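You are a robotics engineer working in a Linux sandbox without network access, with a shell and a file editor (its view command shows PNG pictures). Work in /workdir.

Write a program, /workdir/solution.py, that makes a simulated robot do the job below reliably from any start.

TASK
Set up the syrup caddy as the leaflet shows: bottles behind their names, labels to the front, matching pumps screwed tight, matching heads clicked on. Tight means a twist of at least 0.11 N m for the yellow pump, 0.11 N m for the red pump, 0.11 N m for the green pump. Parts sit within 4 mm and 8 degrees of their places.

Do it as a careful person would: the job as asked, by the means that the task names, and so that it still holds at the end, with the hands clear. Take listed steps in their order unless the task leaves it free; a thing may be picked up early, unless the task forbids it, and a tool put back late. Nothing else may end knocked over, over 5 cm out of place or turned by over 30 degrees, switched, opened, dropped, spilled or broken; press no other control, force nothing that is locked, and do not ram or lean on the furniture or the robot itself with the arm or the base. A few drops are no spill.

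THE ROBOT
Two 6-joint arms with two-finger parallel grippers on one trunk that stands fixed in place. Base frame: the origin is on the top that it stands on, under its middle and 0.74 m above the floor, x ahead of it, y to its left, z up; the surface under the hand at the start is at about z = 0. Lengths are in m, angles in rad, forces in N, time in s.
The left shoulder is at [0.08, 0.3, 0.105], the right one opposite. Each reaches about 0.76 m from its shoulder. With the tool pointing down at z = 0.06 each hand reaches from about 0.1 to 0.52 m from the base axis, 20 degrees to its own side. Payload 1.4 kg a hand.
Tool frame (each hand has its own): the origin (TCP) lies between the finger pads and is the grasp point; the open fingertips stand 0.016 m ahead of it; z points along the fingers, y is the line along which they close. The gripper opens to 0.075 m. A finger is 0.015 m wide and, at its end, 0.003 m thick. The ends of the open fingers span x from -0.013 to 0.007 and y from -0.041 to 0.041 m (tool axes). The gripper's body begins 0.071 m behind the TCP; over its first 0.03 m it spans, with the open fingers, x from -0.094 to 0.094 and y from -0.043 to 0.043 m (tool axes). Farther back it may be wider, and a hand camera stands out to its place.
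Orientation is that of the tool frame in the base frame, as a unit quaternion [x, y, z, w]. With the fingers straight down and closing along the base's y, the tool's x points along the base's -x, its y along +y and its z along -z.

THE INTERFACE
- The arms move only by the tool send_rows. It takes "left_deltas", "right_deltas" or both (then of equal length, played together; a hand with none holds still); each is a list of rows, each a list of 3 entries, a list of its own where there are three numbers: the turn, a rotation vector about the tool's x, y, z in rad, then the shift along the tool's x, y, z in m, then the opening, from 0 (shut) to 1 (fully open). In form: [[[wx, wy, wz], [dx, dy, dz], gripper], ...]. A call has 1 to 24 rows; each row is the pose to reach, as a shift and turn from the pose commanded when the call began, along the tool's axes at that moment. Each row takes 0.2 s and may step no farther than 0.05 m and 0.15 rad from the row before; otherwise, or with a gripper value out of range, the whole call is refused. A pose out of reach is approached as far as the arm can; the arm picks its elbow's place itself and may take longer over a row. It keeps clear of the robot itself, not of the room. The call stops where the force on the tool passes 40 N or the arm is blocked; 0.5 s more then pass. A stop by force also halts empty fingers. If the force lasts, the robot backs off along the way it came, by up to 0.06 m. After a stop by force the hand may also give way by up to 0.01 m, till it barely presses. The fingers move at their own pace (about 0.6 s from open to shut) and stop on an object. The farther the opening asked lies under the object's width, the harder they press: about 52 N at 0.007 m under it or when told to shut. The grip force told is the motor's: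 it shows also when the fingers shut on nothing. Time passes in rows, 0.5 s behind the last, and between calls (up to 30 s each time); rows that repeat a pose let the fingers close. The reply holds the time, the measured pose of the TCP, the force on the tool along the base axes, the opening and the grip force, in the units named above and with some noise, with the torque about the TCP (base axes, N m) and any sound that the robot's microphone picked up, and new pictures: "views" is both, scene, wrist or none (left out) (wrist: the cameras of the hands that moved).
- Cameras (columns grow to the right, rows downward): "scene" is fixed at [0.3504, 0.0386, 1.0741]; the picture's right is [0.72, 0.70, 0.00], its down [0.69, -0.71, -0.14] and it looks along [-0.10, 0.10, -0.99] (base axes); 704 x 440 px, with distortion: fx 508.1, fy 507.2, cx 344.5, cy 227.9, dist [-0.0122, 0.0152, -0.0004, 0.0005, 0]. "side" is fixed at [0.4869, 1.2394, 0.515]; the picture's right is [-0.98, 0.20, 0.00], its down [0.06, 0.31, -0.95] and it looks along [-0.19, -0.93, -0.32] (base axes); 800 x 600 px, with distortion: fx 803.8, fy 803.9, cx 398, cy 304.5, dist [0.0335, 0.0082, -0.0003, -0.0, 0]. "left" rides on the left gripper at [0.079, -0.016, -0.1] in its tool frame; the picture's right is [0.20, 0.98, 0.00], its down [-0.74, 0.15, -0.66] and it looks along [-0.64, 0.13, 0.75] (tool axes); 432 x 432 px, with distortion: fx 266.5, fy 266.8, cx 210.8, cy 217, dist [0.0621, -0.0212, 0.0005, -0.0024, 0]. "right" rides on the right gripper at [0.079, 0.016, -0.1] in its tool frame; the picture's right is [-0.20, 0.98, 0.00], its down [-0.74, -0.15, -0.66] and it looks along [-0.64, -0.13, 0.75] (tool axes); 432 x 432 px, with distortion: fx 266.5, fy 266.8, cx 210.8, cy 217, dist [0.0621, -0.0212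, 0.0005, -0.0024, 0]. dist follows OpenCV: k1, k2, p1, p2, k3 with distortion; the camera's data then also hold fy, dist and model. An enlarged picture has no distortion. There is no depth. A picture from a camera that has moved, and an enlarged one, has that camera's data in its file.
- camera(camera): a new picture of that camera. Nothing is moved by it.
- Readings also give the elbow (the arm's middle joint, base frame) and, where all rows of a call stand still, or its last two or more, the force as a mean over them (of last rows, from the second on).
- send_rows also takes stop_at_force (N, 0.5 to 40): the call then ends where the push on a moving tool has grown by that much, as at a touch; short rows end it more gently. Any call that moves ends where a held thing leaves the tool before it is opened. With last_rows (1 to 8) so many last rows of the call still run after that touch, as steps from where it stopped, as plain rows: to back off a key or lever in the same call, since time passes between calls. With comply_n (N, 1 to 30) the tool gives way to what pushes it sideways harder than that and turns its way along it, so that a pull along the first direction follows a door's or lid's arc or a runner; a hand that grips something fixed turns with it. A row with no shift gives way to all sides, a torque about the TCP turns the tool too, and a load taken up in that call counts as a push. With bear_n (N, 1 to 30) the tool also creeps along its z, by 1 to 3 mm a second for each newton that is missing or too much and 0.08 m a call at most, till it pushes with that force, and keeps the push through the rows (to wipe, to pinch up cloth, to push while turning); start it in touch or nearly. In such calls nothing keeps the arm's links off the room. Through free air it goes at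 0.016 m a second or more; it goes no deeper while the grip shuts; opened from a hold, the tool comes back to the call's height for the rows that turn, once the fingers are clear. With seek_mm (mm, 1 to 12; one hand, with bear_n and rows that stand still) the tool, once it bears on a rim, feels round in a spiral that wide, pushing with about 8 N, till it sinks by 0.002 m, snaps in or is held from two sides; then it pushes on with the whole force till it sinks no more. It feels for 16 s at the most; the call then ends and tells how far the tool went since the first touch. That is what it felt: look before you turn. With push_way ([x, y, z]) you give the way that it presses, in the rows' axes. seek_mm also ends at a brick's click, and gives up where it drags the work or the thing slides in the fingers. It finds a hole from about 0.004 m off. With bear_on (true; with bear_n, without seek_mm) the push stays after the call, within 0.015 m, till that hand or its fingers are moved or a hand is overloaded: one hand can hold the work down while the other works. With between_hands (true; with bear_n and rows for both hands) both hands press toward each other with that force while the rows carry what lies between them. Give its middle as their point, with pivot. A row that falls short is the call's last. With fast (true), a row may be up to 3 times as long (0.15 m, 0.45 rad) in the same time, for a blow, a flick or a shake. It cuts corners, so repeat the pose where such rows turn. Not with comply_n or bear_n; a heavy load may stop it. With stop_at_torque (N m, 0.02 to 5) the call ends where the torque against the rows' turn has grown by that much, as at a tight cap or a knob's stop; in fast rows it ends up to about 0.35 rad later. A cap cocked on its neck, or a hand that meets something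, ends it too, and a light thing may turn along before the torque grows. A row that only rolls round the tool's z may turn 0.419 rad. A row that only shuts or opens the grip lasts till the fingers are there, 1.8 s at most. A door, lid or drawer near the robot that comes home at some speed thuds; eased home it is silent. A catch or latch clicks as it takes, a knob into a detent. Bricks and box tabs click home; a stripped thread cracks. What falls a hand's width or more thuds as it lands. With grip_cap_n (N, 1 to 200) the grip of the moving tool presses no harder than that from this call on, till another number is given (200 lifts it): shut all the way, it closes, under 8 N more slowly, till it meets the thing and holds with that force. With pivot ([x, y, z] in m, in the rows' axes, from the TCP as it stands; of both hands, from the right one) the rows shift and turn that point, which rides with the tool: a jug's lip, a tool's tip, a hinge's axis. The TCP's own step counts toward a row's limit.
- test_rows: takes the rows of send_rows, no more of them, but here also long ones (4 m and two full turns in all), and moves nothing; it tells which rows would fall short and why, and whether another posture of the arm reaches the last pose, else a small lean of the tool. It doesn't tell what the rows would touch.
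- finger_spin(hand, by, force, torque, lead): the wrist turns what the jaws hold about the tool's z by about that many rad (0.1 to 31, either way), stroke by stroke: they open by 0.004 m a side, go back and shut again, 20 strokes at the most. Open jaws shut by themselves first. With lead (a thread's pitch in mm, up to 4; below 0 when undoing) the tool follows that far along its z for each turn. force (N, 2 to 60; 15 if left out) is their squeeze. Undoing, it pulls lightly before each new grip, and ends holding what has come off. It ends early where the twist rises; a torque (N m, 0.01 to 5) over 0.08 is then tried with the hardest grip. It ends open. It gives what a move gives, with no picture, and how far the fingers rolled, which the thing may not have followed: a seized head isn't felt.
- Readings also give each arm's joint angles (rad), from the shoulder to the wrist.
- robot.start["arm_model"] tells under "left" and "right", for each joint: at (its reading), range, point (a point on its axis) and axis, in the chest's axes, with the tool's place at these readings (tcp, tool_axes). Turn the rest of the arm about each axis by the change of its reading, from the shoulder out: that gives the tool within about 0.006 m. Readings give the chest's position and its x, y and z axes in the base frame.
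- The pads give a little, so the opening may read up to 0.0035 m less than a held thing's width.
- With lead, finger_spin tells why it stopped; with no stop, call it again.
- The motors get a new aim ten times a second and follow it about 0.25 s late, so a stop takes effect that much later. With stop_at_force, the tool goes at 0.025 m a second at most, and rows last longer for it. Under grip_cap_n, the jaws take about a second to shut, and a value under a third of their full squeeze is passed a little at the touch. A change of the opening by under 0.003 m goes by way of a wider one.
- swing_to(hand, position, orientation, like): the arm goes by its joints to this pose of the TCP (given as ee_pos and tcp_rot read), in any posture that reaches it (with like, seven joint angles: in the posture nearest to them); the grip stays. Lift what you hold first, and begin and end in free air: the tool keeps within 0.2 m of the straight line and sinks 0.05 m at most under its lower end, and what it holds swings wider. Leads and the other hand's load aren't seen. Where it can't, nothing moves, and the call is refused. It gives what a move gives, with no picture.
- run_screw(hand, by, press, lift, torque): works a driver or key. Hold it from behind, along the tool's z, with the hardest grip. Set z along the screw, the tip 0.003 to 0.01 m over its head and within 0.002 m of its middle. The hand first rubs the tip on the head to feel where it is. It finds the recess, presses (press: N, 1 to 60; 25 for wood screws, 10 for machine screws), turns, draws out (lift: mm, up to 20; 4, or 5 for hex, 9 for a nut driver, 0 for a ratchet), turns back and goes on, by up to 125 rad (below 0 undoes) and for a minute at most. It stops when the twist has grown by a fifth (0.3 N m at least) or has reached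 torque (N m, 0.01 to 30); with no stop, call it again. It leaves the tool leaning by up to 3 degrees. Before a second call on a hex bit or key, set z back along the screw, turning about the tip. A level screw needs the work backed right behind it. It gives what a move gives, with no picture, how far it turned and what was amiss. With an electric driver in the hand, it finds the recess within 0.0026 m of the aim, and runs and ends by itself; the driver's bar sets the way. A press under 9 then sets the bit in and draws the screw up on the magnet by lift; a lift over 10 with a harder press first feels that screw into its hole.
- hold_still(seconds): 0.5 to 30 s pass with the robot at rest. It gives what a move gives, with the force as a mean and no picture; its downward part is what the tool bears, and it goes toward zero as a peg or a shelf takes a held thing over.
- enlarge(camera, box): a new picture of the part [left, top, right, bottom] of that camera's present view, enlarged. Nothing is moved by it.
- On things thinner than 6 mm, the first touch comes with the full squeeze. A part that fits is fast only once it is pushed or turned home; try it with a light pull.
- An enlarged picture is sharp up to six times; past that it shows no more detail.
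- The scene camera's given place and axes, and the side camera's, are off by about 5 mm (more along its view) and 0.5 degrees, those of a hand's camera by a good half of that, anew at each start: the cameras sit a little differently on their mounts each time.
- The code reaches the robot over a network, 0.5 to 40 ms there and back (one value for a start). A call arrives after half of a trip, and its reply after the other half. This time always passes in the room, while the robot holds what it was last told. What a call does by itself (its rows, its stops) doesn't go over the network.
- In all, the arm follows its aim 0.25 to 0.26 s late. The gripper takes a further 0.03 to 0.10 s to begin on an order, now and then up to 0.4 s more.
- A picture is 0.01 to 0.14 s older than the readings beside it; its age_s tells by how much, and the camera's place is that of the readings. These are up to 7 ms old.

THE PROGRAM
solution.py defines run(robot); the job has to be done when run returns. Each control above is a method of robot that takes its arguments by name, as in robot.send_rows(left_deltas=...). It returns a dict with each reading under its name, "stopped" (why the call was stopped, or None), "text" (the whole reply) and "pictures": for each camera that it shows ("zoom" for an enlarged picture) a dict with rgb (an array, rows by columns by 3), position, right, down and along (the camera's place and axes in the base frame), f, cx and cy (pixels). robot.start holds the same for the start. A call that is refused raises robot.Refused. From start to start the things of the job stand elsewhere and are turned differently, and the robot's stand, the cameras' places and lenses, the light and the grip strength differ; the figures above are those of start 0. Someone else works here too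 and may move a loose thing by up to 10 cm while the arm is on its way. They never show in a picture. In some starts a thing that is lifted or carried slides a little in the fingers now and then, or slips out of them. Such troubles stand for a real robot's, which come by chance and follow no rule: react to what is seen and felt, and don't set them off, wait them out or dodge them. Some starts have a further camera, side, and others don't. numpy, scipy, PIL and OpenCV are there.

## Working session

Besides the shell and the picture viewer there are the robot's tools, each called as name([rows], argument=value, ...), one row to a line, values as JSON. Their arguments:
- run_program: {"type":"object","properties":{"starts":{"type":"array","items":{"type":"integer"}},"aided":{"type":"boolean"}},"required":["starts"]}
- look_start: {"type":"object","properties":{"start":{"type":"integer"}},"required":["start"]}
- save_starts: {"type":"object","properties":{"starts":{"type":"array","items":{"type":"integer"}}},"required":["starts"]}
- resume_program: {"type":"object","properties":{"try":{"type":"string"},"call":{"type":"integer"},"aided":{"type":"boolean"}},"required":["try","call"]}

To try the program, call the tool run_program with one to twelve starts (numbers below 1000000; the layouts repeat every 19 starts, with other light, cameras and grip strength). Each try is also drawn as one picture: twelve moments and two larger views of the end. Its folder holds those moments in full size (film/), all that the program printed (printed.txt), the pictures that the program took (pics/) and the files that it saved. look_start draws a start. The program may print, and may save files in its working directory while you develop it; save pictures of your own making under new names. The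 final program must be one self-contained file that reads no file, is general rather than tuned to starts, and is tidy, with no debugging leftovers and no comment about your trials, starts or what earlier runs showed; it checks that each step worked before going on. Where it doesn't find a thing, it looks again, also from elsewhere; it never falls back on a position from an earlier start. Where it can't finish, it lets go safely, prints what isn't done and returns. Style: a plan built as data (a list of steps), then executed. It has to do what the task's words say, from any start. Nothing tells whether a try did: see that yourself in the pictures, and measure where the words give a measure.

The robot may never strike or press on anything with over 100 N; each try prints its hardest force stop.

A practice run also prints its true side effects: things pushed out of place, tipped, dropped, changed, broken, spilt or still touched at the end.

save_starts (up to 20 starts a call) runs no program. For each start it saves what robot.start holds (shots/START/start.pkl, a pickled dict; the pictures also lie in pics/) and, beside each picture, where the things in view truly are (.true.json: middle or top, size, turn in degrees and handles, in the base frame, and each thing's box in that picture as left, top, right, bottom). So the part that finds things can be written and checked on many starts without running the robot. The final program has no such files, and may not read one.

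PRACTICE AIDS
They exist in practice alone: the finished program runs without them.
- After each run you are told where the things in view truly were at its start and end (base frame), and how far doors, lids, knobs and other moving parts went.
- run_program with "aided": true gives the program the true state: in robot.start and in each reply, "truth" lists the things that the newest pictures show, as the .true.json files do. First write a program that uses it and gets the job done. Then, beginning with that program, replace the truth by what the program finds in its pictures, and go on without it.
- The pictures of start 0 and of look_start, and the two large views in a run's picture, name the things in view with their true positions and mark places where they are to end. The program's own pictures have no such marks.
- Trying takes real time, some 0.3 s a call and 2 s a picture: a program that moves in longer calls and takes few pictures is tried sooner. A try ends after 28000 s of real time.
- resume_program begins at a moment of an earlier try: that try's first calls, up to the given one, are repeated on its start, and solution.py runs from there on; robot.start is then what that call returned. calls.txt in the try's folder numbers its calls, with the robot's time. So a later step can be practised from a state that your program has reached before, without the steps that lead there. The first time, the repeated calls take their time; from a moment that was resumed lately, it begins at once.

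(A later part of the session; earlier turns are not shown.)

```bash
cd /workdir/dev; cat src/65_survey*
```

```text
# ---------------------------------------------------------------- finding the things

NAMES = ['leaflet', 'caddy', 'stand'] + [f'{colour} {kind}' for kind in ('bottle', 'pump', 'head') for colour in COLOURS[::-1]]
FOUND = 0.52
STANCE_ODDS = {'bottle': 0.06, 'head': 0.06, 'upturned head': 0.1}
FARTHEST_MOVED = 0.15
UNPLACED = spread(200, 0.2, 0.2, 30)
# How the table is swept for each stance: the step (m), the turn (degrees) and the turn after which it looks the same.
SWEEPS = {'leaflet': (0.02, 6, 360), 'caddy': (0.012, 6, 180), 'stand': (0.008, 6, 180), 'bottle': (0.008, 18, 90),
          'head': (0.005, 24, 360), 'lying bottle': (0.008, 10, 360), 'lying pump': (0.006, 10, 360),
          'left-side head': (0.005, 20, 360), 'right-side head': (0.005, 20, 360), 'upturned head': (0.005, 24, 360)}


def scene_view(world):
    """The scene camera's picture, made sharper from enlarged parts."""
    view, parts = world.view('scene'), []
    reach = view.pixels(world.scene.at, world.ground())
    for cell in np.ndindex(3, 3):
        low, high = view.size * cell // 3, view.size * np.add(cell, 1) // 3
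        if ((reach >= low) & (reach < high)).all(1).any():
            parts.append(View(world.robot.enlarge(camera='scene', box=np.r_[low, high].tolist())['pictures']['zoom']))
    return view.patched(parts, 3)


def perches(world, thing):
    """The places on other things where this one may be found, as those things and poses on them."""
    places = {'bottle': [('caddy', shift(x * SLOT_PITCH, 0, SLOT_FLOOR)) for x in (-1, 0, 1)],
              'pump': [('stand', shift(x * STAND_PITCH, 0, STAND_HEIGHT)) for x in (-1, 0, 1)]
              + [(f'{thing.colour} bottle', shift(0, 0, PUMP_LOOSE))],
              'head': [(f'{thing.colour} pump', upright(HEAD_SEAT * UP, yaw * DEG)) for yaw in range(0, 360, 30)]}
    return [(world.things[name], local) for name, local in places.get(thing.stance, []) if name in world.things]


def table_poses(world, view, camera, thing, blockers):
    """Rough poses on the table in which the view may show the thing, and how far they may be off."""
    step, turn, period = SWEEPS[thing.stance]
    spots = world.ground(step)
    spots = spots[view.inside(view.pixels(camera, spots), -0.05 * view.f)]
    if thing.name in world.things:
        spots = spots[norm(spots[:, :2] - thing.at[:2, 3], axis=1) < FARTHEST_MOVED]
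    for other in world.beside(thing):
        for solid in other.solids():
            spots = spots[solid.distance(place(inv(other.at), spots + 0.002 * UP)) > 0.005]
    if not len(spots):
        return [], None
    rest = pose(rot(0, -LEAFLET_LEAN)) if thing.kind == 'leaflet' else thing.rest()
    stances = upright(np.zeros(3), np.arange(0, period, turn) * DEG) @ rest
    mask = open_pixels(view, camera, blockers + [other for other in world.beside(thing) if other.kind != 'leaflet'])
    method = sweep_print if thing.kind == 'leaflet' else sweep
    bulk = Thing(thing.kind, thing.colour, parts=thing.parts[:2]) if thing.kind == 'pump' else thing
    return method(view, camera, bulk, spots, stances, step, mask, 10), spread(0.8 * step / MM, 0.2, 0.2, 0.6 * turn)


def sightings(world, view, camera, thing, blockers):
    """Where the view may show the thing: how well it fits there, the thing in that pose and what it stands on."""
    groups = [(base, [base.at @ local], 2 * SEATS[base.kind] + spread(0, 0, 0, 10 * (thing.kind == 'head')))
              for base, local in perches(world, thing)]
    if thing.stance in SWEEPS:
        groups.append((None, *table_poses(world, view, camera, thing, blockers)))
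    eye, others, ground = camera[:3, 3], world.beside(thing) + blockers, world.ground()
    ground = ground[view.shows(camera, ground, others)]
    for base, starts, doubt in [group for group in groups if group[1] and len(ground)]:
        table = np.median(logs(view.smooth[view.nearest(view.pixels(camera, ground))]), 0)
        for at in likely_poses(view, camera, thing, others, starts, doubt, min(len(starts), 6)):
            fit = Fit([view], camera, [thing.moved(at)], block_diag(1e-10 * np.eye(6), doubt), others, view.span(camera, at, 0.003))
            found = fit.things[0]
            shown = view.shows(camera, found.outline(eye, 0.003)[0], others).mean()
            if shown > 0.3 and (not thing.colour or has_colour(view, camera, found, others, table)):
                yield fit.merit - 0.25 * max(0.8 - shown, 0), found, base


def search(world, eye, view, name, blockers):
    """Look for a thing all over the view, and take it up where it is found."""
    thing = world.things.get(name) or Thing(*name.split()[::-1], local=np.eye(4))
    stances = [thing.kind] + [stance for stance in FALLEN if stance.endswith(thing.kind) and name in world.lost]
    seen = [each for stance in stances for each in sightings(world, view, eye.at, thing.moved(thing.at, stance), blockers)]
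    say('   search', name, *['%s %.2f %s %s;' % (f.stance[:7], m, b.name if b else '', (f.at[:3, 3] * 1000).round()) for s in stances for m, f, b in sorted([e for e in seen if e[1].stance == s], key=lambda e: -e[0])[:1]])
    merit, found, base = max(seen, key=lambda each: each[0] + STANCE_ODDS.get(each[1].stance, 0), default=(0, None, None))
    if merit < FOUND:
        return
    if name in world.things and thing.kind in ('caddy', 'stand'):
        yaw = yaw_of(thing.at) + wrap(yaw_of(found.at) - yaw_of(thing.at), np.pi)
        world.belief.put(thing, None, upright(found.at[:3, 3], yaw), UNPLACED)
    else:
        thing = world.add(found, UNPLACED if base is None else 2 * SEATS[base.kind], base)
    if base is None:
        world.observe(eye, [view], [thing], blockers, view.span(eye.at, found.at, 0.003))
        world.belief.loosen(thing, drift(thing) / 2 if thing.colour else 0.5 * ON_TABLE)


def out_of_place(world, eye, view, blockers):
    """The things that the view should show and doesn't."""
    things = world.in_view(eye, view, [thing for thing in world.things.values() if thing.kind != 'leaflet'], blockers)
    missed = []
    for thing in things:
        others = [other for other in world.things.values() if other is not thing] + blockers
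        doubt = world.belief.doubt([eye, thing]) + block_diag(np.zeros((6, 6)), spread(1.5, 0.3, 0.3, 2))
        if view.shows(eye.at, thing.outline(eye.at[:3, 3], 0.003)[0], others).mean() > 0.4:
            fit = Fit([view], eye.at, [thing], doubt, others, view.span(eye.at, thing.at, 0.006))
            if fit.support[thing.name] < 0.9 * MET:
                say('   out of place', thing.name, round(fit.support[thing.name], 2))
                missed.append(thing)
    return missed


def take_stock(world, eye, view, blockers, unseen):
    """Search the view for what is missing; gives the spots that remain unseen, or none if nothing is missing now."""
    for name in NAMES:
        if name not in world.things:
            search(world, eye, view, name, blockers)
    around = unseen[:, None] + 0.025 * np.array([[1, 0, 0.4], [-1, 0, 0.4], [0, 1, 0.4], [0, -1, 0.4]])
    shown = view.shows(eye.at, around.reshape(-1, 3), list(world.things.values()) + blockers).reshape(-1, 4).all(1)
    return unseen[~shown & (len(world.things) < len(NAMES))]


def survey(world):
    """Check where things are and find those that are missing: from above, with the arms aside, then with the hands."""
    for arm in world.arms:
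        world.park(arm)
    view = scene_view(world)
    search(world, world.scene, view, 'leaflet', world.robot_parts())
    for thing in out_of_place(world, world.scene, view, world.robot_parts()):
        if thing.kind in ('caddy', 'stand'):
            search(world, world.scene, view, thing.name, world.robot_parts())
    for thing in out_of_place(world, world.scene, view, world.robot_parts()):
        if thing.colour and not any(other.parent is thing for other in world.things.values()):
            world.lose(thing)
    unseen = take_stock(world, world.scene, view, world.robot_parts(), world.ground())
    if len(unseen):
        covered = unseen[~hidden(world.scene.at[:3, 3], unseen, list(world.things.values()) + world.fixtures)]
        for arm in world.arms if len(covered) else []:
            world.park(arm, covered)
        unseen = take_stock(world, world.scene, scene_view(world), world.robot_parts(), unseen)
    for _ in range(10):
        if not len(unseen):
            break
        apart = norm(unseen[:, None] - unseen, axis=-1) < 0.1
        patch = apart[(apart @ world.chances(unseen)).argmax()]
        arm = min(world.arms, key=lambda arm: norm((unseen[patch].mean(0) - arm.home[:3, 3])[:2] + 0.1 * world.random.normal(size=2)))
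        posture, unseen = world.viewpoint(arm, unseen[patch] + 0.01 * UP, near=0.28, far=0.4), unseen[~patch]
        if posture is not None:
            world.make_ready(arm)
            world.travel(arm, posture, FULL_OPENING)
            world.look(arm)
            unseen = take_stock(world, arm.camera, world.view(arm.hand), world.robot_parts(arm) + [arm.fingers], unseen)
```

```bash
cd /workdir/dev; cat src/70_grasps.py; cat src/90_plan.py
```

```text
# ---------------------------------------------------------------- choosing how to take and to set down

def grasp_set(yaws, tilts, height, depth):
    """Tool poses in a thing's frame that hold it at that height, so far beyond the TCP, and what each costs."""
    yaws, tilts = (np.ravel(grid) * DEG for grid in np.meshgrid(yaws, tilts))
    return tool_pose(height * UP, yaws, tilts) @ shift(0, 0, -depth), 0.6 * abs(tilts) + 0.8 * abs(wrap(yaws, np.pi / 2))


def fingertip_set(lean, aside):
    """Grasps of a head by the very fingertips, drawn back from its spout and leaning sideways.

    With aside, the hand stands off the head's middle, and the closing fingers slide the head there.
    """
    grasps, costs = grasp_set(np.r_[24:157:4, -140:-27:4], range(-38, 49, 3), 0.0125, 0.0)
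    return grasps @ pose(rot(0, lean * DEG)) @ pose(p=np.outer(np.sign(grasps[:, 1, 0]), [0.003, 0, 0]) + [0, aside, -0.0135]), costs


def meets_spout(grasp, opening, margin):
    """Whether the fingers, opened so far and coming down to this grasp of a head, would meet its spout."""
    spout = np.mgrid[-4:5:8, -36:-11:2, 19:20].reshape(3, -1).T * MM
    return hidden(-10 * UP, spout, [Thing('fingers', local=grasp, parts=fingers(opening))], margin).any()


def head_set():
    """The usual grasps of a head; those in which a closing finger brushes the spout cost more."""
    grasps, costs = grasp_set([55, 66, 78, 90, 102, 114, 125, -108, -90, -72], [-35, -25, -15, -7, 0, 8, 14, 20, 30, 40],
                              0.0125, 0.008)
    return grasps, costs + [any(meets_spout(grasp, opening, 0.0) for opening in (0.023, 0.033, 0.044)) for grasp in grasps]


def off_middle(grasp):
    """How far the held thing lies from midway between the fingers."""
    return (inv(grasp) @ shift(0, 0, HEAD_HEIGHT / 2))[1, 3]


def fallen_set(stance, yaws, height, depth):
    """Like grasp_set, for a fallen thing: yaws and height are those over the table."""
    grasps, costs = grasp_set(yaws, range(-40, 46, 5), height, depth)
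    grasps = inv(FALLEN[stance]) @ grasps
    return grasps, 0.3 * costs + np.arccos(-grasps[:, 2, 2])


class Handling:
    """How a thing in some stance is held: its grasps, further sets to get it out of a corner, and the heights for them.

    tips are the turns (heading of a level axis and angle, in degrees) after which a fallen thing settles nearer upright.
    """

    def __init__(self, usual, cramped=(), *, width, opening, squeeze, hover=0.04, lift=0.03, drop=0.03, tips=()):
        (self.grasps, self.costs), self.sets = usual, [usual, *cramped]
        self.width, self.opening, self.squeeze = width, opening, squeeze
        self.hover, self.lift, self.drop = hover, lift, drop
        self.tips = [pose(rot(0, angle * DEG) @ rot(2, -heading * DEG)) for heading, angle in tips]

    def opening_for(self, grasp):
        return self.opening + 1.3 * abs(off_middle(grasp))


HANDLING = {
    'bottle': Handling(grasp_set(range(0, 360, 90), range(-20, 41, 10), 0.078, 0.0),
                       [grasp_set(range(0, 360, 90), range(-35, 61, 5), 0.078, 0.006)],
                       width=0.05, opening=0.068, squeeze=FULL_SQUEEZE, hover=0.075, lift=0.015, drop=0.04),
    'pump': Handling(grasp_set([0], range(10, 51, 5), 0.0135, 0.008),
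                     width=0.0346, opening=0.052, squeeze=20, lift=0.104, drop=0.112),
    'head': Handling(head_set(),
                     [fingertip_set(lean, aside) for lean in (0, -5, 5) for aside in (0, -0.007, 0.007, -0.013, 0.013)],
                     width=0.024, opening=0.044, squeeze=12, lift=0.015, drop=0.018),
    'lying bottle': Handling(fallen_set('lying bottle', [0, 180], 0.028, 0.004),
                             width=0.05, opening=0.068, squeeze=FULL_SQUEEZE, hover=0.075, tips=[(90, -90)]),
    'lying pump': Handling(fallen_set('lying pump', [0, 180], 0.019, 0.008),
                           width=0.0346, opening=0.052, squeeze=20, drop=0.112),
    'left-side head': Handling(fallen_set('left-side head', [90, -90], 0.018, 0.014),
                               width=0.021, opening=0.032, squeeze=12, tips=[(90, -57)]),
    'right-side head': Handling(fallen_set('right-side head', [90, -90], 0.018, 0.014),
                                width=0.021, opening=0.032, squeeze=12, tips=[(90, 57)]),
    'upturned head': Handling(fallen_set('upturned head', [55, 125, -55, -125], 0.014, 0.012),
                              width=0.024, opening=0.044, squeeze=12, tips=[(35, -75), (-35, -75)]),
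}
STRETCHED = 0.6
LEEWAY = 0.02
COLLAR_GRASPS = grasp_set([0], [0, 8, 16, 24], 0.0118, 0.008)[0]


def rate(world, arm, thing, grasps, poses, height):
    """The cost of each grasp with the thing at each pose and up to that height over it; infinite if it can't be."""
    room = world.room(arm, HANDLING[thing.stance].opening_for(grasps[0]), without=[thing], leeway=LEEWAY)
    tools = (poses[None] @ grasps[:, None]).reshape(-1, 4, 4)
    lifts = np.r_[0, np.linspace(0.006, height, int(height / 0.04) + 2)]
    q = arm.joints(raised(tools[:, None], lifts))
    spare = slack(q).min(1)
    gaps, able = np.full(len(tools), FAR), (spare > 0.035) & (q[:, :, 2].min(1) > STRETCHED)
    for k, lift in enumerate(lifts):
        gaps[able] = np.minimum(gaps[able], room.clearance(q[able, k]) + 0.006 * (lift == 0))
        able &= gaps > 0.0055
    above = arm.joints(raised(tools[able], HANDLING[thing.stance].hover))
    able[able] = (slack(above) <= 0) | (room.clearance(above) > 0.0055)
    costs = 2 * (1 - np.minimum(gaps / 0.016, 1)) ** 2 + (1 - np.clip(spare / 0.2, 0, 1)) ** 2 \
        + 0.1 * abs(q[:, 0, 5]) + 0.5 * abs(q[:, 0, 4]) + 40 * np.maximum(0.025 - arm.guard_gap(q[:, 0]), 0)
    return np.where(able, costs, np.inf).reshape(len(grasps), len(poses))


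Move = namedtuple('Move', 'arm grasp opening source target lift drop cost')


def approach(arm, tool, height):
    """Postures from the tool's pose straight up to that height."""
    return arm.eased(raised(tool, np.linspace(0, height, int(abs(height) / 0.004) + 2)))


def allowed(arm, tool):
    """Whether the robot would let the hand come down to that pose."""
    return all(arm.allows(arm.frames(q)[-1]) for q in approach(arm, tool, 0.04)[::5])


def workable(world, thing, move):
    """Whether the hand gets down to the thing, and the thing from there to its target."""
    arm, handling, hold = move.arm, HANDLING[thing.stance], inv(move.grasp)
    for at, opening in ((move.source, move.opening), (move.target, handling.opening)):
        way = approach(arm, at @ move.grasp, handling.hover)
        if world.room(arm, opening, without=[thing], leeway=LEEWAY).clearance(way[2:]).min() < 0.004 or not allowed(arm, at @ move.grasp):
            return False
    room = world.room(arm, handling.width, without=[thing], load=thing, hold=hold)
    ends = raised(move.source, move.lift), raised(move.target, move.drop)
    return load_path(room, thing, hold, *ends, MARGIN / 2, 120) is not None


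def direct_move(world, thing, sources, targets, lift, drop):
    """The best move from one of the sources to one of the targets, or None."""
    handling, moves = HANDLING[thing.stance], []
    for arm in world.arms:
        far = 4 * norm(targets[0, :2, 3] - arm.home[:2, 3])
        for grasp, cost, take in zip(handling.grasps, handling.costs, rate(world, arm, thing, handling.grasps, sources, lift)):
            if np.isfinite(take.min()):
                put = rate(world, arm, thing, grasp[None], targets, drop)[0]
                moves.append(Move(arm, grasp, handling.opening, sources[take.argmin()], targets[put.argmin()], lift, drop,
                                  take.min() + put.min() + cost + far))
    return first_workable(world, thing, moves)


def first_workable(world, thing, moves):
    moves = sorted((move for move in moves if np.isfinite(move.cost)), key=lambda move: move.cost + 0.1 * world.random.random())
    return next((move for move in moves[:6] if workable(world, thing, move)), None)


def detour(world, thing, sources, targets, lift, drop, later=None):
    """The best move to a free spot from which the target can be reached, now or in a later world; or None."""
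    handling, later = HANDLING[thing.stance], later or world
    spots = world.free_spots(thing, later)
    poses = (pose(p=spots)[:, None] @ spun(np.eye(4), 30)).reshape(-1, 4, 4) @ thing.rest()
    onward, moves = np.full(len(poses), np.inf), []
    for arm in world.arms:
        ending = rate(later, arm, thing, handling.grasps, targets, drop).min(1) + handling.costs
        ending += 4 * norm(targets[0, :2, 3] - arm.home[:2, 3])
        for k in [k for k in np.argsort(ending)[:4] if np.isfinite(ending[k])]:
            onward = np.minimum(onward, ending[k] + rate(later, arm, thing, handling.grasps[[k]], poses, handling.lift)[0])
    onward += 1.5 * norm(poses[:, :2, 3] - sources[0, :2, 3], axis=1)
    best = np.argsort(onward)[:min(160, np.isfinite(onward).sum())]
    for arm in world.arms if len(best) and thing.stance != 'pump' else []:
        takes = []
        for rank, (grasps, costs) in enumerate(handling.sets):
            taking = rate(world, arm, thing, grasps, sources, lift)
            takes += zip(taking.min(1) + 0.5 * costs + 0.7 * min(rank, 2), grasps, sources[taking.argmin(1)])
        takes = sorted((take for take in takes if np.isfinite(take[0])), key=lambda take: take[0] + 0.2 * world.random.random())
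        takes = (take for take in takes if thing.stance != 'head' or not meets_spout(take[1], handling.opening_for(take[1]), 0.0015))
        for cost, grasp, source in islice((take for take in islice(takes, 300) if allowed(arm, take[2] @ take[1])), 10):
            centred = grasp @ shift(0, off_middle(grasp), 0)
            costs = cost + rate(world, arm, thing, centred[None], poses[best], handling.lift)[0] + onward[best]
            moves.append(Move(arm, centred, handling.opening_for(grasp), source @ grasp @ inv(centred), poses[best[costs.argmin()]],
                              lift, handling.lift, costs.min()))
    return first_workable(world, thing, moves)


# ---------------------------------------------------------------- the plan

# Steps run in the order of their stages; after names the act and the thing that have to be done first.
Step = namedtuple('Step', 'stage words act name after')
PLAN = [
    Step(0, 'raise the hands', raise_hands, None, None),
    Step(1, 'find everything', find_everything, None, None),
    Step(2, 'read the names on the caddy', read_names, 'caddy', None),
    *[Step(3, f'get the {c} head within reach', free_head, f'{c} head', (read_names, 'caddy')) for c in COLOURS],
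    *[Step(4, f'stand the {c} bottle behind its name', stand_bottle, f'{c} bottle', (read_names, 'caddy')) for c in COLOURS],
    *[step for c in COLOURS for step in (
        Step(5, f'put the {c} pump into its bottle', insert_pump, f'{c} pump', (stand_bottle, f'{c} bottle')),
        Step(5, f'screw the {c} pump tight', screw_pump, f'{c} pump', (insert_pump, f'{c} pump')))],
    *[Step(6, f'click the {c} head on', click_head, f'{c} head', (screw_pump, f'{c} pump')) for c in COLOURS],
    Step(7, 'look the caddy over', check_caddy, None, None),
]
TRIES = 5


def attempt(words, act, *arguments):
    """Run an act; tells whether it worked, and prints why if it didn't."""
    try:
        act(*arguments)
    except Exception as trouble:
        print(f'Could not {words}: {trouble}.')
        return False
    return True


def recover(world):
    """Empty the hands, then see anew where everything is."""
    for arm in world.arms:
        attempt(f'free the {arm.hand} hand', free_hand, world, arm)
    attempt('look the table over', survey, world)


def execute(world, plan):
    """Run the steps, each again after a failure; gives those that are not done in the end."""
    tries = Counter()
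    while True:
        left = [step for step in plan if (step.act, step.name) not in world.done]
        ready = [step for step in left if tries[step] < TRIES and (step.after is None or step.after in world.done)]
        if not ready:
            return left
        step = min(ready, key=lambda step: (step.stage, tries[step]))
        tries[step] += 1
        if attempt(step.words, step.act, world, step.name):
            world.done.add((step.act, step.name))
        else:
            recover(world)


def run(robot):
    world = World(robot)
    left = [step.words for step in execute(world, PLAN) if step.act is not free_head]
    for arm in world.arms:
        attempt(f'park the {arm.hand} arm', world.park, arm)
    print('Not done: ' + '; '.join(left) + '.' if left else 'The caddy is set up.')
```

```bash
cd /workdir/dev; sed -n 1,270p src/80_job.py
```

```text
# ---------------------------------------------------------------- taking, carrying and setting down

def corners(thing):
    return place(thing.at, np.vstack([solid.points for solid in thing.solids()]))


def seat(world, thing):
    """What the thing belongs on, and its pose there."""
    caddy = world.need('caddy')
    if thing.kind == 'bottle':
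        return caddy, shift(world.slots[thing.colour], 0, SLOT_FLOOR)
    if thing.kind == 'pump':
        return world.need(f'{thing.colour} bottle'), shift(0, 0, PUMP_LOOSE)
    pump = world.need(f'{thing.colour} pump')
    return pump, upright(HEAD_SEAT * UP, yaw_of(caddy.at) - yaw_of(pump.at))


def seat_pose(world, thing):
    base, local = seat(world, thing)
    return level(base.at @ local)


def tipped_poses(world, thing):
    """A fallen thing's poses on free spots near it, tipped toward upright."""
    spots = world.free_spots(thing, world)
    spots = spots[np.argsort(norm(spots - thing.at[:3, 3], axis=1))[:48:2]]
    tipped = [tip @ thing.rest() for tip in HANDLING[thing.stance].tips]
    tipped = [raised(at, -corners(thing.moved(at))[:, 2].min() + thing.solids()[0].radius) for at in tipped]
    return (pose(p=spots)[:, None, None] @ spun(np.eye(4), 20)[:, None] @ tipped).reshape(-1, 4, 4)


def errand(world, thing):
    """The poses in which the thing may be taken and set where it goes next, and the heights that free it from both."""
    handling, source = HANDLING[thing.stance], thing.resting(thing.at)
    sources = spun(source) if thing.stance == 'pump' else source[None]
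    if handling.tips:
        targets = tipped_poses(world, thing)
    else:
        targets = spun(seat_pose(world, thing)) if thing.kind == 'pump' else seat_pose(world, thing)[None]
    return sources, targets, handling.lift if thing.at[2, 3] < 0.004 or thing.kind == 'pump' else handling.drop, handling.drop


def holds(arm, thing):
    return -0.0045 < arm.gap - HANDLING[thing.stance].width < 0.002


def see(world, arm, things, focus=None):
    """Look at these things with the hand's camera; they have to be near where they were thought to be."""
    for _ in range(2):
        seen = world.look(arm, things, np.vstack([corners(thing) for thing in things]) if focus is None else focus)
        missed = [thing for thing in things if thing not in seen]
        if not missed:
            return
        for thing in missed:
            world.belief.loosen(thing, 4 * drift(thing))
    for thing in missed:
        if thing.colour and thing.parent is None:
            world.lose(thing)
    raise Trouble(f'the {missed[0].name} is not where it was thought to be')


def close_in(world, thing, move):
    """Come down on the thing, watching it, and shut the fingers on it; gives the grasp aimed at and the hand's miss of it."""
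    arm, handling = move.arm, HANDLING[thing.stance]
    world.make_ready(arm)
    grasp = inv(thing.at) @ move.source @ move.grasp
    world.travel(arm, approach(arm, thing.at @ grasp, handling.hover)[-1], move.opening)
    see(world, arm, [thing])
    way_down = approach(arm, thing.at @ grasp, handling.hover)[::-1]
    if world.room(arm, move.opening, without=[thing], leeway=LEEWAY).clearance(way_down[:-2]).min() < 0.001:
        raise Trouble(f'the hand does not get down to the {thing.name}')
    arm.follow(way_down[:-2], 0.02)
    see(world, arm, [thing])
    arm.settle(thing.at @ grasp, 0.0012)
    between_pads = twist(np.eye(4), inv(arm.at) @ thing.at @ grasp) * [1, 0, 1, 0, 1, 0]
    arm.grip(handling.width - 0.009, handling.squeeze)
    if not holds(arm, thing):
        raise Trouble(f'the fingers missed the {thing.name}')
    return grasp, between_pads


def take(world, thing, move):
    """Grasp the thing and lift it clear of what it stood on."""
    arm = move.arm
    grasp, between_pads = close_in(world, thing, move)
    thing.origin = thing.resting(thing.at @ grasp @ inv(move.grasp)), move.lift
    own = np.kron(np.eye(2), move.grasp[:3, :3])
    world.belief.put(thing, arm, nudge(np.eye(4), between_pads) @ inv(move.grasp),
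                     own.T @ spread(0.6, 0.6, 0.6, 10 if thing.kind == 'head' else 0.6) @ own)
    arm.follow(arm.joints(raised(arm.at, np.linspace(0, move.lift, 12))), 0.015)
    see(world, arm, [thing])


def carry(world, arm, thing, goal):
    """Take the held thing to a pose in free air."""
    room = world.room(arm, arm.gap, load=thing, hold=thing.local)
    for margin in (MARGIN, MARGIN / 2, MARGIN / 4):
        path = load_path(room, thing, thing.local, thing.at, goal, margin)
        if path is not None:
            return arm.follow(path, 0.025)
    raise Trouble(f'there is no clear way for the {thing.name}')


def lower(arm, thing, goal, force=0.0):
    """Move the held thing straight to a pose; tells how far it stayed above it."""
    path = arm.joints(between(thing.at, goal, 0.004) @ inv(thing.local))
    if slack(path).min() < 0:
        raise Trouble(f'the arm does not reach with the {thing.name}')
    arm.follow(np.vstack([path, arm.straining(path[-1], force)]), 0.008, free=False)
    return thing.at[2, 3] - goal[2, 3]


def feel_way(arm, thing, goal, radius, wag):
    """Let the held thing, resting on a rim, circle and wag about its goal so that it finds the way down."""
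    turns = np.linspace(0, 6 * np.pi, 60)
    width = np.minimum(turns / turns[-1] * 1.5, (turns[-1] - turns) / 1.5).clip(0, 1)
    circles = np.c_[radius * np.cos(turns), radius * np.sin(turns), np.zeros((60, 3)), wag * np.sin(1.7 * turns)]
    arm.follow(arm.joints(nudge(goal, circles * width[:, None]) @ inv(thing.local)), 0.6 * radius, free=False)
    say('   feel', thing.name, round(1000 * (thing.at[2, 3] - goal[2, 3]), 1))
    return thing.at[2, 3] - goal[2, 3]


def let_go(world, arm, thing, base, local):
    """Open the hand and raise it; a finger that lies under the thing is drawn out first."""
    handling = HANDLING[thing.stance]
    arm.grip(handling.opening)
    world.belief.put(thing, base, local, 2 * ON_TABLE if base is None else SEATS[base.kind])
    world.belief.loosen(world.things['caddy'], spread(0.7, 0, 0, 0.3))
    thing.stance = thing.stance if base is None else thing.kind
    if abs(arm.at[2, 1]) > 0.5:
        arm.follow(arm.joints(between(arm.at, arm.at @ shift(0, 0, -0.03), 0.004)), 0.005)
    arm.follow(approach(arm, arm.at, handling.hover), 0.02)


def set_down(world, arm, thing, spot, drop):
    """Leave the held thing on a free place."""
    carry(world, arm, thing, raised(spot, drop))
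    world.look(arm, [thing], corners(thing))
    arm.settle(raised(spot, drop), 0.0012, thing)
    lower(arm, thing, raised(spot, -0.0015))
    let_go(world, arm, thing, None, spot)


def shift_aside(world, thing, move):
    take(world, thing, move)
    set_down(world, move.arm, thing, move.target, move.drop)
    see(world, move.arm, [thing])


def choose(world, find_move):
    """A move from that function, found with the arms out of each other's way and with its arm's errors known."""
    move = find_move()
    if not move and not all(arm.parked for arm in world.arms):
        for arm in world.arms:
            world.park(arm)
        move = find_move()
    while move and move.arm not in world.trained:
        world.make_ready(move.arm)
        move = choose(world, find_move)
    return move


def bring(world, thing):
    """Get the thing into a hand and over its target, setting it down on the way if the grasp has to change."""
    for _ in range(3):
        move = choose(world, lambda: direct_move(world, thing, *errand(world, thing)))
        if move:
            take(world, thing, move)
            carry(world, move.arm, thing, raised(move.target, move.drop))
            return move
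        move = choose(world, lambda: detour(world, thing, *errand(world, thing)))
        if not move:
            break
        shift_aside(world, thing, move)
    raise Trouble(f'no hand can take the {thing.name} to its place')


def make_sure(world, thing):
    """Look from near how a thing rests that was lost and has been found again."""
    arm = aim_at(world, corners(thing)[::8] + 0.01 * UP)
    world.look(arm)
    view = world.view(arm.hand)
    view = [view, *world.enlarge(arm.hand, view, arm.camera.at, np.vstack([corners(thing) + way for way in 0.03 * np.eye(3) - 0.015]), 2)][-1]
    search(world, arm.camera, view, thing.name, world.robot_parts(arm) + [arm.fingers])
    world.lost.pop(thing.name, None)


def ready_to_take(world, name):
    """The thing of that name; a bottle or a head that has fallen is first turned back onto its base."""
    for _ in range(4):
        thing = world.need(name)
        if name in world.lost and thing.parent is None:
            make_sure(world, thing)
        if not HANDLING[thing.stance].tips:
            return thing
        move = bring(world, thing)
        set_down(world, move.arm, thing, move.target, move.drop)
        world.lose(thing)
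        survey(world)
    raise Trouble(f'the {name} does not stay upright')


def line_up(world, arm, thing, height, within, focus=None):
    """Bring the held thing exactly over its seat, watching both; gives a function for the poses over that seat."""
    def over(gap):
        at = raised(seat_pose(world, thing), gap)
        return upright(at[:3, 3], yaw_of(thing.at)) if thing.kind == 'pump' else at

    for _ in range(4):
        in_sight = arm.lens.inside(arm.lens.pixels(arm.camera.at, over(0.0)[:3, 3]), 12)
        see(world, arm, [thing, seat(world, thing)[0]] if in_sight else [thing], focus)
        miss = twist(thing.at, over(height))
        if slack(arm.joints(over(height) @ inv(thing.local))) < 0:
            raise Trouble(f'the arm does not reach with the {thing.name}')
        arm.settle(over(height), within, thing)
        if norm(miss[:3]) < 0.0025 and norm(miss[3:]) < 1.5 * DEG:
            break
    return over


def aim_at(world, points, normals=None):
    """Bring a hand to where its camera sees these points well; gives that arm."""
    for arm in sorted(world.arms, key=lambda arm: norm(points.mean(0) - arm.home[:3, 3])):
        for far in (0.26, 0.36, 0.36):
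            posture = world.viewpoint(arm, points, normals, far=far)
            if posture is not None:
                world.make_ready(arm)
                world.travel(arm, posture, FULL_OPENING)
                return arm
    raise Trouble('no hand gets a view')


def inspect(world, thing, points, normals):
    """Look at these points on a thing's sides."""
    see(world, aim_at(world, points, normals), [thing])


def free_hand(world, arm):
    """Put back what the hand holds, or leave it on what lies below, and raise the hand."""
    thing = world.load_of(arm)
    if thing and holds(arm, thing):
        spot, lift = thing.origin
        try:
            room = world.room(arm, arm.gap, load=thing, hold=thing.local)
            way_up = arm.joints(raised(arm.at, np.linspace(0, HANDLING[thing.stance].drop, 30)))
            way_up = way_up[:(slack(np.vstack([way_up, HIGHEST])) > 0).argmin()]
            if len(way_up):
                arm.follow(way_up[:np.minimum(room.clearance(way_up), 0.006).argmax() + 1], 0.01)
            return set_down(world, arm, thing, spot, lift)
        except Trouble:
            if thing.parent is arm:
                try:
                    arm.follow(approach(arm, arm.at, min(-corners(thing)[:, 2].min(), 0) - 0.002), 0.005, False, stop_at_force=5)
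                except Trouble:
                    pass
    if thing and thing.parent is arm:
        world.lose(thing)
    if thing or arm.asked < arm.gap - 0.002:
        arm.grip(min(arm.gap + 0.018, FULL_OPENING))
    if arm.at[2, 3] < 0.2:
        arm.follow(approach(arm, arm.at, 0.05), 0.02)


# ---------------------------------------------------------------- the steps of the job

THREAD_PITCH = 0.003
RUNNING_TWIST = 0.13
SEAL_TWIST = 0.12
```

```bash
cd /workdir/dev; sed -n 271,530p src/80_job.py
```

```text
FINAL_TWIST = 0.24
WRIST_FRICTION = 0.06
NOTCH, FINE_NOTCH = 7.5 * DEG, 2 * DEG


def raise_hands(world, _):
    """Draw both hands up from among the things, sidestepping where the leaflet stands over them."""
    search(world, world.scene, world.view('scene'), 'leaflet', world.robot_parts())
    along = np.linspace(0, 1, 25)[:, None]
    steps = [np.zeros(3)] + [rot(2, way) @ [length, 0, 0] for length in (0.04, 0.08, 0.12) for way in np.arange(12) * np.pi / 6]
    steps = [step for step in steps if all(step @ level(leaflet.at)[:3, 1] < 0.025 for leaflet in world.things.values())]
    for arm in world.arms:
        room = Room(arm, list(world.things.values()) + world.robot_parts(arm), arm.gap)
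        ways = [arm.eased(pose(p=along * step + along ** late * 0.08 * UP) @ arm.at) for step in steps for late in (1, 4)]
        gaps = np.minimum([room.clearance(way) for way in ways], 0.03)
        merits = gaps.mean(1) + 3 * np.minimum(gaps - gaps[:, :1], 0).min(1) - 0.00006 * np.arange(len(ways))
        arm.follow(ways[merits.argmax()], 0.02)


def find_everything(world, _):
    survey(world)
    for name in NAMES:
        world.need(name)


def read_names(world, name):
    """Learn from the caddy's plates which side is its front, and which bottle belongs where."""
    caddy = world.need(name)
    world.plates[:] = -1
    world.make_ready(world.nearest_arm(caddy))
    for _ in range(5):
        for side, hues in enumerate(world.plates):
            orders = [order for order in permutations(range(3)) if (hues == order).sum() >= 2]
            if len(orders) == 1:
                world.turn_frame(caddy, side * np.pi)
                world.slots = {COLOURS[hue]: (k - 1) * SLOT_PITCH for k, hue in enumerate(orders[0])}
                return
        sides = [side for side in range(2) if (world.plates[side] == len(COLOURS)).sum() < 2] or [0, 1]
        frames = caddy.at @ pose(rot(2, np.array(sides) * np.pi))
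        points = place(frames, np.array([[x, -0.042, 0.021] for x in (-SLOT_PITCH, 0, SLOT_PITCH)]))
        inspect(world, caddy, points.reshape(-1, 3), np.repeat(-frames[:, :3, 1], 3, 0))
    raise Trouble('the names on the caddy could not be read')


def find_label(world, bottle, by_sight):
    """Turn the bottle's frame so that its front is the label: the face that shows it, or the last one left."""
    for blank in np.array([0.25, 0.25, 0.3, 0.4, 0.6, 0.7, 0.8]) * LABELLED:
        scores = world.faces[bottle.name]
        left = np.flatnonzero(~(scores < blank))
        if (scores > LABELLED).any() or len(left) == 1 and not by_sight:
            face = left[np.nan_to_num(scores[left]).argmax()]
            world.faces[bottle.name] = np.roll(scores, -face)
            return world.turn_frame(bottle, face * np.pi / 2)
        if not len(left):
            scores[:], left = np.nan, np.arange(4)
        frames = bottle.at @ pose(rot(2, left * np.pi / 2))
        points = place(frames, np.array([[x, -0.027, z] for x in (-0.012, 0.012) for z in (0.034, 0.072)]))
        inspect(world, bottle, points.reshape(-1, 3), np.repeat(-frames[:, :3, 1], 4, 0))
    raise Trouble(f'the label of the {bottle.name} could not be found')


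def filled(world):
    """The world as it will be with the bottles and pumps in the caddy."""
    later = copy.copy(world)
    later.things = {thing.name: thing.moved(thing.at) for thing in world.things.values()}
    for thing in [later.need(f'{colour} {kind}') for kind in ('bottle', 'pump') for colour in COLOURS]:
        thing.local = seat_pose(later, thing)
    return later


def free_head(world, name):
    """Move a head to open ground if the filled caddy would keep the hands from it."""
    head, later = ready_to_take(world, name), filled(world)
    if head.parent is None and not direct_move(later, later.things[name], *errand(later, head)):
        move = choose(world, lambda: detour(world, head, *errand(filled(world), head), filled(world)))
        if not move:
            raise Trouble(f'no hand can take the {name}')
        shift_aside(world, head, move)


def seated(world, thing):
    base, local = seat(world, thing)
    miss = twist(local, thing.local)
    return thing.parent is base and norm(miss[:3]) < 0.004 and norm(miss[3:5]) < 7 * DEG and (abs(miss[5]) < 7 * DEG or thing.kind == 'pump')


def check_seated(world, thing):
    if not seated(world, thing):
        raise Trouble(f'the {thing.name} does not sit right')


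def stand_bottle(world, name):
    bottle = ready_to_take(world, name)
    find_label(world, bottle, False)
    if not seated(world, bottle):
        arm = bring(world, bottle).arm
        for _ in range(3):
            over = line_up(world, arm, bottle, 0.034, 0.0006, corners(bottle))
            entered = lower(arm, bottle, over(0.018)) < 0.005 or feel_way(arm, bottle, over(0.021), 0.004, 5 * DEG) < 0.0035
            if entered and lower(arm, bottle, over(-0.002)) < 0.007:
                break
            lower(arm, bottle, over(0.038))
        else:
            raise Trouble(f'the {name} does not go into its pocket')
        let_go(world, arm, bottle, *seat(world, bottle))
        see(world, arm, [bottle])
    find_label(world, bottle, True)
    check_seated(world, bottle)


def insert_pump(world, name):
    pump = ready_to_take(world, name)
    if pump.parent is seat(world, pump)[0]:
        return
    arm = bring(world, pump).arm
    over = line_up(world, arm, pump, 0.106, 0.0012)
    if lower(arm, pump, over(0.04)) > 0.006:
        raise Trouble(f'the {name} does not go into the neck')
    for _ in range(3):
        see(world, arm, [pump])
        arm.settle(over(0.03), 0.0008, pump)
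        if lower(arm, pump, over(-0.002)) < 0.006 or feel_way(arm, pump, over(0.001), 0.003, 0) < 0.003:
            break
        lower(arm, pump, over(0.034))
    else:
        raise Trouble(f'the {name} does not come down on the neck')
    let_go(world, arm, pump, *seat(world, pump))
    see(world, arm, [pump])


def stroke_for(world, pump):
    """The arm and the grasp that turn the collar farthest, and the grasp's headings from first to last."""
    strokes = []
    for arm in world.arms:
        x, y, _ = pump.at[:3, 3] - arm.home[:3, 3]
        headings = np.arctan2(y, x) + np.arange(105, -106, -7.5) * DEG
        costs = rate(world, arm, pump, COLLAR_GRASPS, upright(pump.at[:3, 3] - 0.005 * UP, headings), 0.012)
        for k, able in enumerate(np.isfinite(costs)):
            runs = np.split(np.arange(len(able)), np.flatnonzero(np.diff(able)) + 1)
            strokes += [(len(run) - 4 * k - 20 * np.hypot(x, y), arm, COLLAR_GRASPS[k], headings[run])
                        for run in runs if able[run[0]] and len(run) > 4]
    if not strokes:
        raise Trouble(f'no hand can turn the {pump.name}')
    return max(strokes, key=lambda stroke: stroke[0])[1:]


def screw_pump(world, name):
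    """Turn the collar stroke by stroke, until it is down and resists the final twist."""
    pump, handling = world.need(name), HANDLING['pump']
    arm, grasp, headings = stroke_for(world, pump)
    first, span = headings[0], np.ptp(headings)

    def tools(turned):
        return raised(upright(pump.at[:3, 3], first - turned) @ grasp, -turned * THREAD_PITCH / (2 * np.pi))

    def felt():
        return arm.reply[f'{arm.hand}_wrist_torque'][2]

    def resists(start, end, step, torque):
        """Turn clockwise through this part of the stroke; tells whether the collar resisted with that twist."""
        path = [arm.straining(q, 2.0) for q in arm.joints(tools(np.linspace(start, end, 30)[1:]))]
        try:
            arm.follow(np.array(path), step, False, stop_at_torque=torque)
        except Trouble:
            if 'torque' not in (arm.reply['stopped'] or ''):
                raise
            return True
        return felt() > torque + WRIST_FRICTION

    world.make_ready(arm)
    world.travel(arm, approach(arm, tools(0.0), handling.hover)[-1], handling.opening)
    see(world, arm, [pump])
    arm.follow(approach(arm, tools(0.0), handling.hover)[::-1], 0.02)
    resisted, tight = False, False
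    for _ in range(int(7 * np.pi / span) + 3):
        world.belief.loosen(pump, spread(0.3, 1.0, 0.7, 0))
        see(world, arm, [pump])
        arm.settle(tools(0.0), 0.0008)
        last = resisted or pump.local[2, 3] < PUMP_TIGHT + 0.0008
        arm.grip(0.0, FULL_SQUEEZE if last else handling.squeeze)
        if not holds(arm, pump):
            raise Trouble(f'the fingers missed the {name}')
        if last:
            done, notch, resisted = 0.0, FINE_NOTCH, False
            while done + notch < span and not resisted:
                resisted, done = resists(done, done + notch, 0.007, FINAL_TWIST), done + notch
                notch = NOTCH if felt() < SEAL_TWIST else FINE_NOTCH
        else:
            resisted = resists(0, span, 0.018, RUNNING_TWIST)
        turned = (first - yaw_of(arm.at @ inv(grasp)) + 0.5) % (2 * np.pi) - 0.5
        say('   stroke', last, resisted, round(turned / DEG), round(pump.local[2, 3] * 1000, 1), round(lean_of(-arm.at) / DEG), arm.reply['stopped'] and 'stop', arm.reply[f'{arm.hand}_wrist_torque'][2])
        tight = last and resisted
        arm.grip(handling.opening)
        if not tight:
            arm.follow(arm.joints(tools(np.linspace(turned, 0, 30))), 0.02)
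        pump.local[2, 3] = max(pump.local[2, 3] - turned * THREAD_PITCH / (2 * np.pi), PUMP_TIGHT)
        if tight:
            break
    world.belief.loosen(pump, spread(0.3, 1.0, 0.7, 0))
    see(world, arm, [pump])
    arm.follow(approach(arm, arm.at, handling.hover), 0.02)
    if not tight or pump.local[2, 3] > PUMP_TIGHT + 0.002:
        raise Trouble(f'the {name} does not screw down tight')


def turn_head(world, head):
    """Turn a head that has clicked on askew until its spout points to the front."""
    handling, goal = HANDLING['head'], seat_pose(world, head)
    move = choose(world, lambda: direct_move(world, head, level(head.at)[None], goal[None], 0.03, 0.03))
    if not move:
        raise Trouble(f'no hand can turn the {head.name}')
    arm = move.arm
    close_in(world, head, move)
    ends = [upright(head.at[:3, 3], yaw_of(at)) for at in (head.at, goal)]
    try:
        arm.follow(arm.joints(between(*ends, turn=0.03) @ inv(ends[0]) @ arm.at), 0.006, False, stop_at_torque=0.1)
    finally:
        let_go(world, arm, head, *seat(world, head))
    see(world, arm, [head])


def click_head(world, name):
    head = ready_to_take(world, name)
    pump = seat(world, head)[0]
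    if head.parent is pump:
        around = place(head.at, np.array([[0.013, 0, 0], [0, 0.013, 0], [-0.013, 0, 0], [0, -0.013, 0]]))
        inspect(world, head, around, unit(around - head.at[:3, 3]))
        if head.local[2, 3] < HEAD_SEAT + 0.004:
            if not seated(world, head):
                turn_head(world, head)
            return check_seated(world, head)
    arm = bring(world, head).arm
    for force in (14, 18, 22):
        top = corners(pump)[corners(pump)[:, 2] > pump.at[2, 3] - 0.001]
        over = line_up(world, arm, head, 0.014, 0.0004, np.vstack([corners(head), top]))
        lower(arm, head, over(0.007))
        arm.grip(0.0)
        lower(arm, head, over(0.0), force)
        say('   press', round((head.at[2, 3] - over(0.0)[2, 3]) * 1000, 1), arm.heard)
        snapped = 'snap' in arm.heard
        lower(arm, head, over(0.0))
        if snapped:
            break
        lower(arm, head, over(0.016))
    else:
        raise Trouble(f'the {name} does not click on')
    let_go(world, arm, head, *seat(world, head))
    see(world, arm, [head])
    check_seated(world, head)


def check_caddy(world, _):
    """Look the finished caddy over from above; what has come loose is taken off the list of things done."""
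    survey(world)
    for colour in COLOURS:
        for kind in ('bottle', 'pump', 'head'):
            world.need(f'{colour} {kind}')
```

```bash
cd /workdir; ls runs | tail -14; ls runs/032_start138 runs/032_start138/pics | head -40; head -40 runs/032_start138/say.txt; cat dev/r51.py; cat dev/log.py
```

```text
031_start147
031_start158
032_start133
032_start135
032_start136
032_start138
032_start140
032_start141
032_start146
032_start148
032_start149
032_start150
032_start151
032_start177
runs/032_start138:
calls.txt
film
film.png
log.pkl
pics
printed.txt
say.txt
solution.py

runs/032_start138/pics:
000_left.json
000_left.png
000_right.json
000_right.png
000_scene.json
000_scene.png
000_side.json
000_side.png
001_scene.json
001_scene.png
009_scene.json
009_scene.png
010_zoom.json
010_zoom.png
011_zoom.json
011_zoom.png
012_zoom.json
012_zoom.png
013_zoom.json
013_zoom.png
014_zoom.json
014_zoom.png
015_zoom.json
015_zoom.png
016_zoom.json
016_zoom.png
017_zoom.json
017_zoom.png
021_scene.json
STEP raise the hands 1
 search leaflet leaflet 0.66 [470 -9 0];
STEP find everything 4
 search leaflet leaflet 0.96 [464 -15 -0];
 search caddy caddy 0.95 [301 220 -0];
 search stand stand 0.82 [317 48 -0];
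 search green bottle bottle 0.74 [540 314 0];
 search red bottle bottle 0.77 [450 163 0];
 search yellow bottle bottle 0.87 [319 389 -0];
 search green pump pump 0.93 stand [317 51 111];
 search red pump pump 0.90 stand [367 87 111];
 search yellow pump pump 0.88 stand [267 13 112];
 search green head head 0.99 [127 -1 0];
 search red head head 0.99 [152 40 -0];
 search yellow head head 0.47 [-126 -226 0];
 search yellow head head 0.63 [-131 -221 -0];
STEP read the names on the caddy 27
 fingers 0.99 {'fingers': np.float64(1.0)}
 label red bottle bottle [nan nan 1.07 0 ] 21
 #30 [-3.5 12 6.5] c82 s80 gb54 rb79 yb45 rp34 f98 | 
 label green bottle bottle [nan nan -0.01 0 ] 54
 label red bottle bottle [nan nan nan nan] 22
 label yellow bottle bottle [nan nan nan 1.01] 10
 #33 [1.8 -1.4 -0.3] c100 gb82 rb82 yb92 f88 | 
 label green bottle bottle [nan nan nan nan] 52
 label red bottle bottle [nan nan 1.07 -0 ] 22
 label yellow bottle bottle [nan nan nan nan] 10
 #36 [0.3 0 -0.6] c98 s34 gb75 rb82 yb90 gp94 rp89 yp71 f91 | 
STEP get the yellow head within reach 37
 fingers 0.91 {'fingers': np.float64(0.9295774647887324)}
 label green bottle bottle [nan nan nan -0.01] 51
 label red bottle bottle [nan nan nan nan] 22
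 label yellow bottle bottle [0.01 nan nan 0.75] 11
 #49 [4.3 3.5 -0.4] c94 s14 gb81 rb62 yb88 gp90 rp27 f91 | 
 label green bottle bottle [nan nan nan 0.01] 51
 label red bottle bottle [nan nan nan nan] 22
 label yellow bottle bottle [0 nan nan nan] 11
 #52 [0.5 -0.9 0 ] c95 s57 gb82 rb81 yb82 gp96 rp9 f96 | 
 label green bottle bottle [nan nan -0.01 -0.05] 51
 label red bottle bottle [nan nan nan nan] 22
from replay import *
np.set_printoptions(precision=0,suppress=True,linewidth=170)
def until(run,stop,src=None):
    L=load(run);G={'__name__':'x'};exec(compile(open(src or glob.glob(f'/workdir/runs/{run}*/solution.py')[0]).read(),'sol','exec'),G)
    R=Replay(L,stop);W=G['World'](G['Log'](R))
    try: G['execute'](W,*([G['PLAN']] if 'attempt' in G else []))
    except End: pass
    return G,W,L
if __name__=='__main__':
    G,W,L=until('022_start51',25);globals().update({k:v for k,v in G.items() if k[:2]!='__'});np.set_printoptions(precision=0)
    a=W.arms[1];tr=truth_things(L[0][2]['truth']);print(sh(twist(tr['leaflet'].at,W.things['leaflet'].at)),[t for t in L[0][2]['truth'] if 'leaflet' in t['name']])
    print([(i,L[i][0],list(L[i][1])[0]) for i in range(22,28)],a.q/DEG)
    room=Room(a,[W.things['leaflet']],.075);r2=W.room(a,.075)
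    for w,d,g in L[26][1]['right_deltas'][:14]:
        T=a.aim@pose(Rotation.from_rotvec(w).as_matrix(),d);q=solve_joints(a.home,T);print(T[:3,3]*1e3,q/DEG,room.clearance(q[None])*1e3,r2.clearance(q[None])*1e3)
    print(L[26][2]['right_force'],L[26][2]['right_wrist_torque'])
import pickle,numpy as np
np.set_printoptions(precision=2,suppress=True,linewidth=170)
class Log:
    def __init__(s,robot): s.r=robot;s.L=[('start',{},s.strip(robot.start))];s.Refused=robot.Refused;s.start=robot.start;s.n=0;s.tag=None
    def strip(s,r):
        import cv2
        r=dict(r)
        r['pictures']={c:{k:(cv2.imencode('.png',v)[1].tobytes() if k=='rgb' else v) for k,v in p.items()} for c,p in r.get('pictures',{}).items()}
        return r
    def __getattr__(s,n):
        def f(**k):
            r=getattr(s.r,n)(**k);s.L.append((n,dict(k,tag=s.tag),s.strip(r)));return r
        return f
    def save(s): pickle.dump(s.L,open('log.pkl','wb'))
def load(run):
    import cv2,glob
    L=pickle.load(open(glob.glob(f'/workdir/runs/{run}*/log.pkl')[0],'rb'))
    for n,k,r in L:
        for p in r['pictures'].values(): p['rgb']=cv2.imdecode(np.frombuffer(p['rgb'],np.uint8),1)
    return L
```

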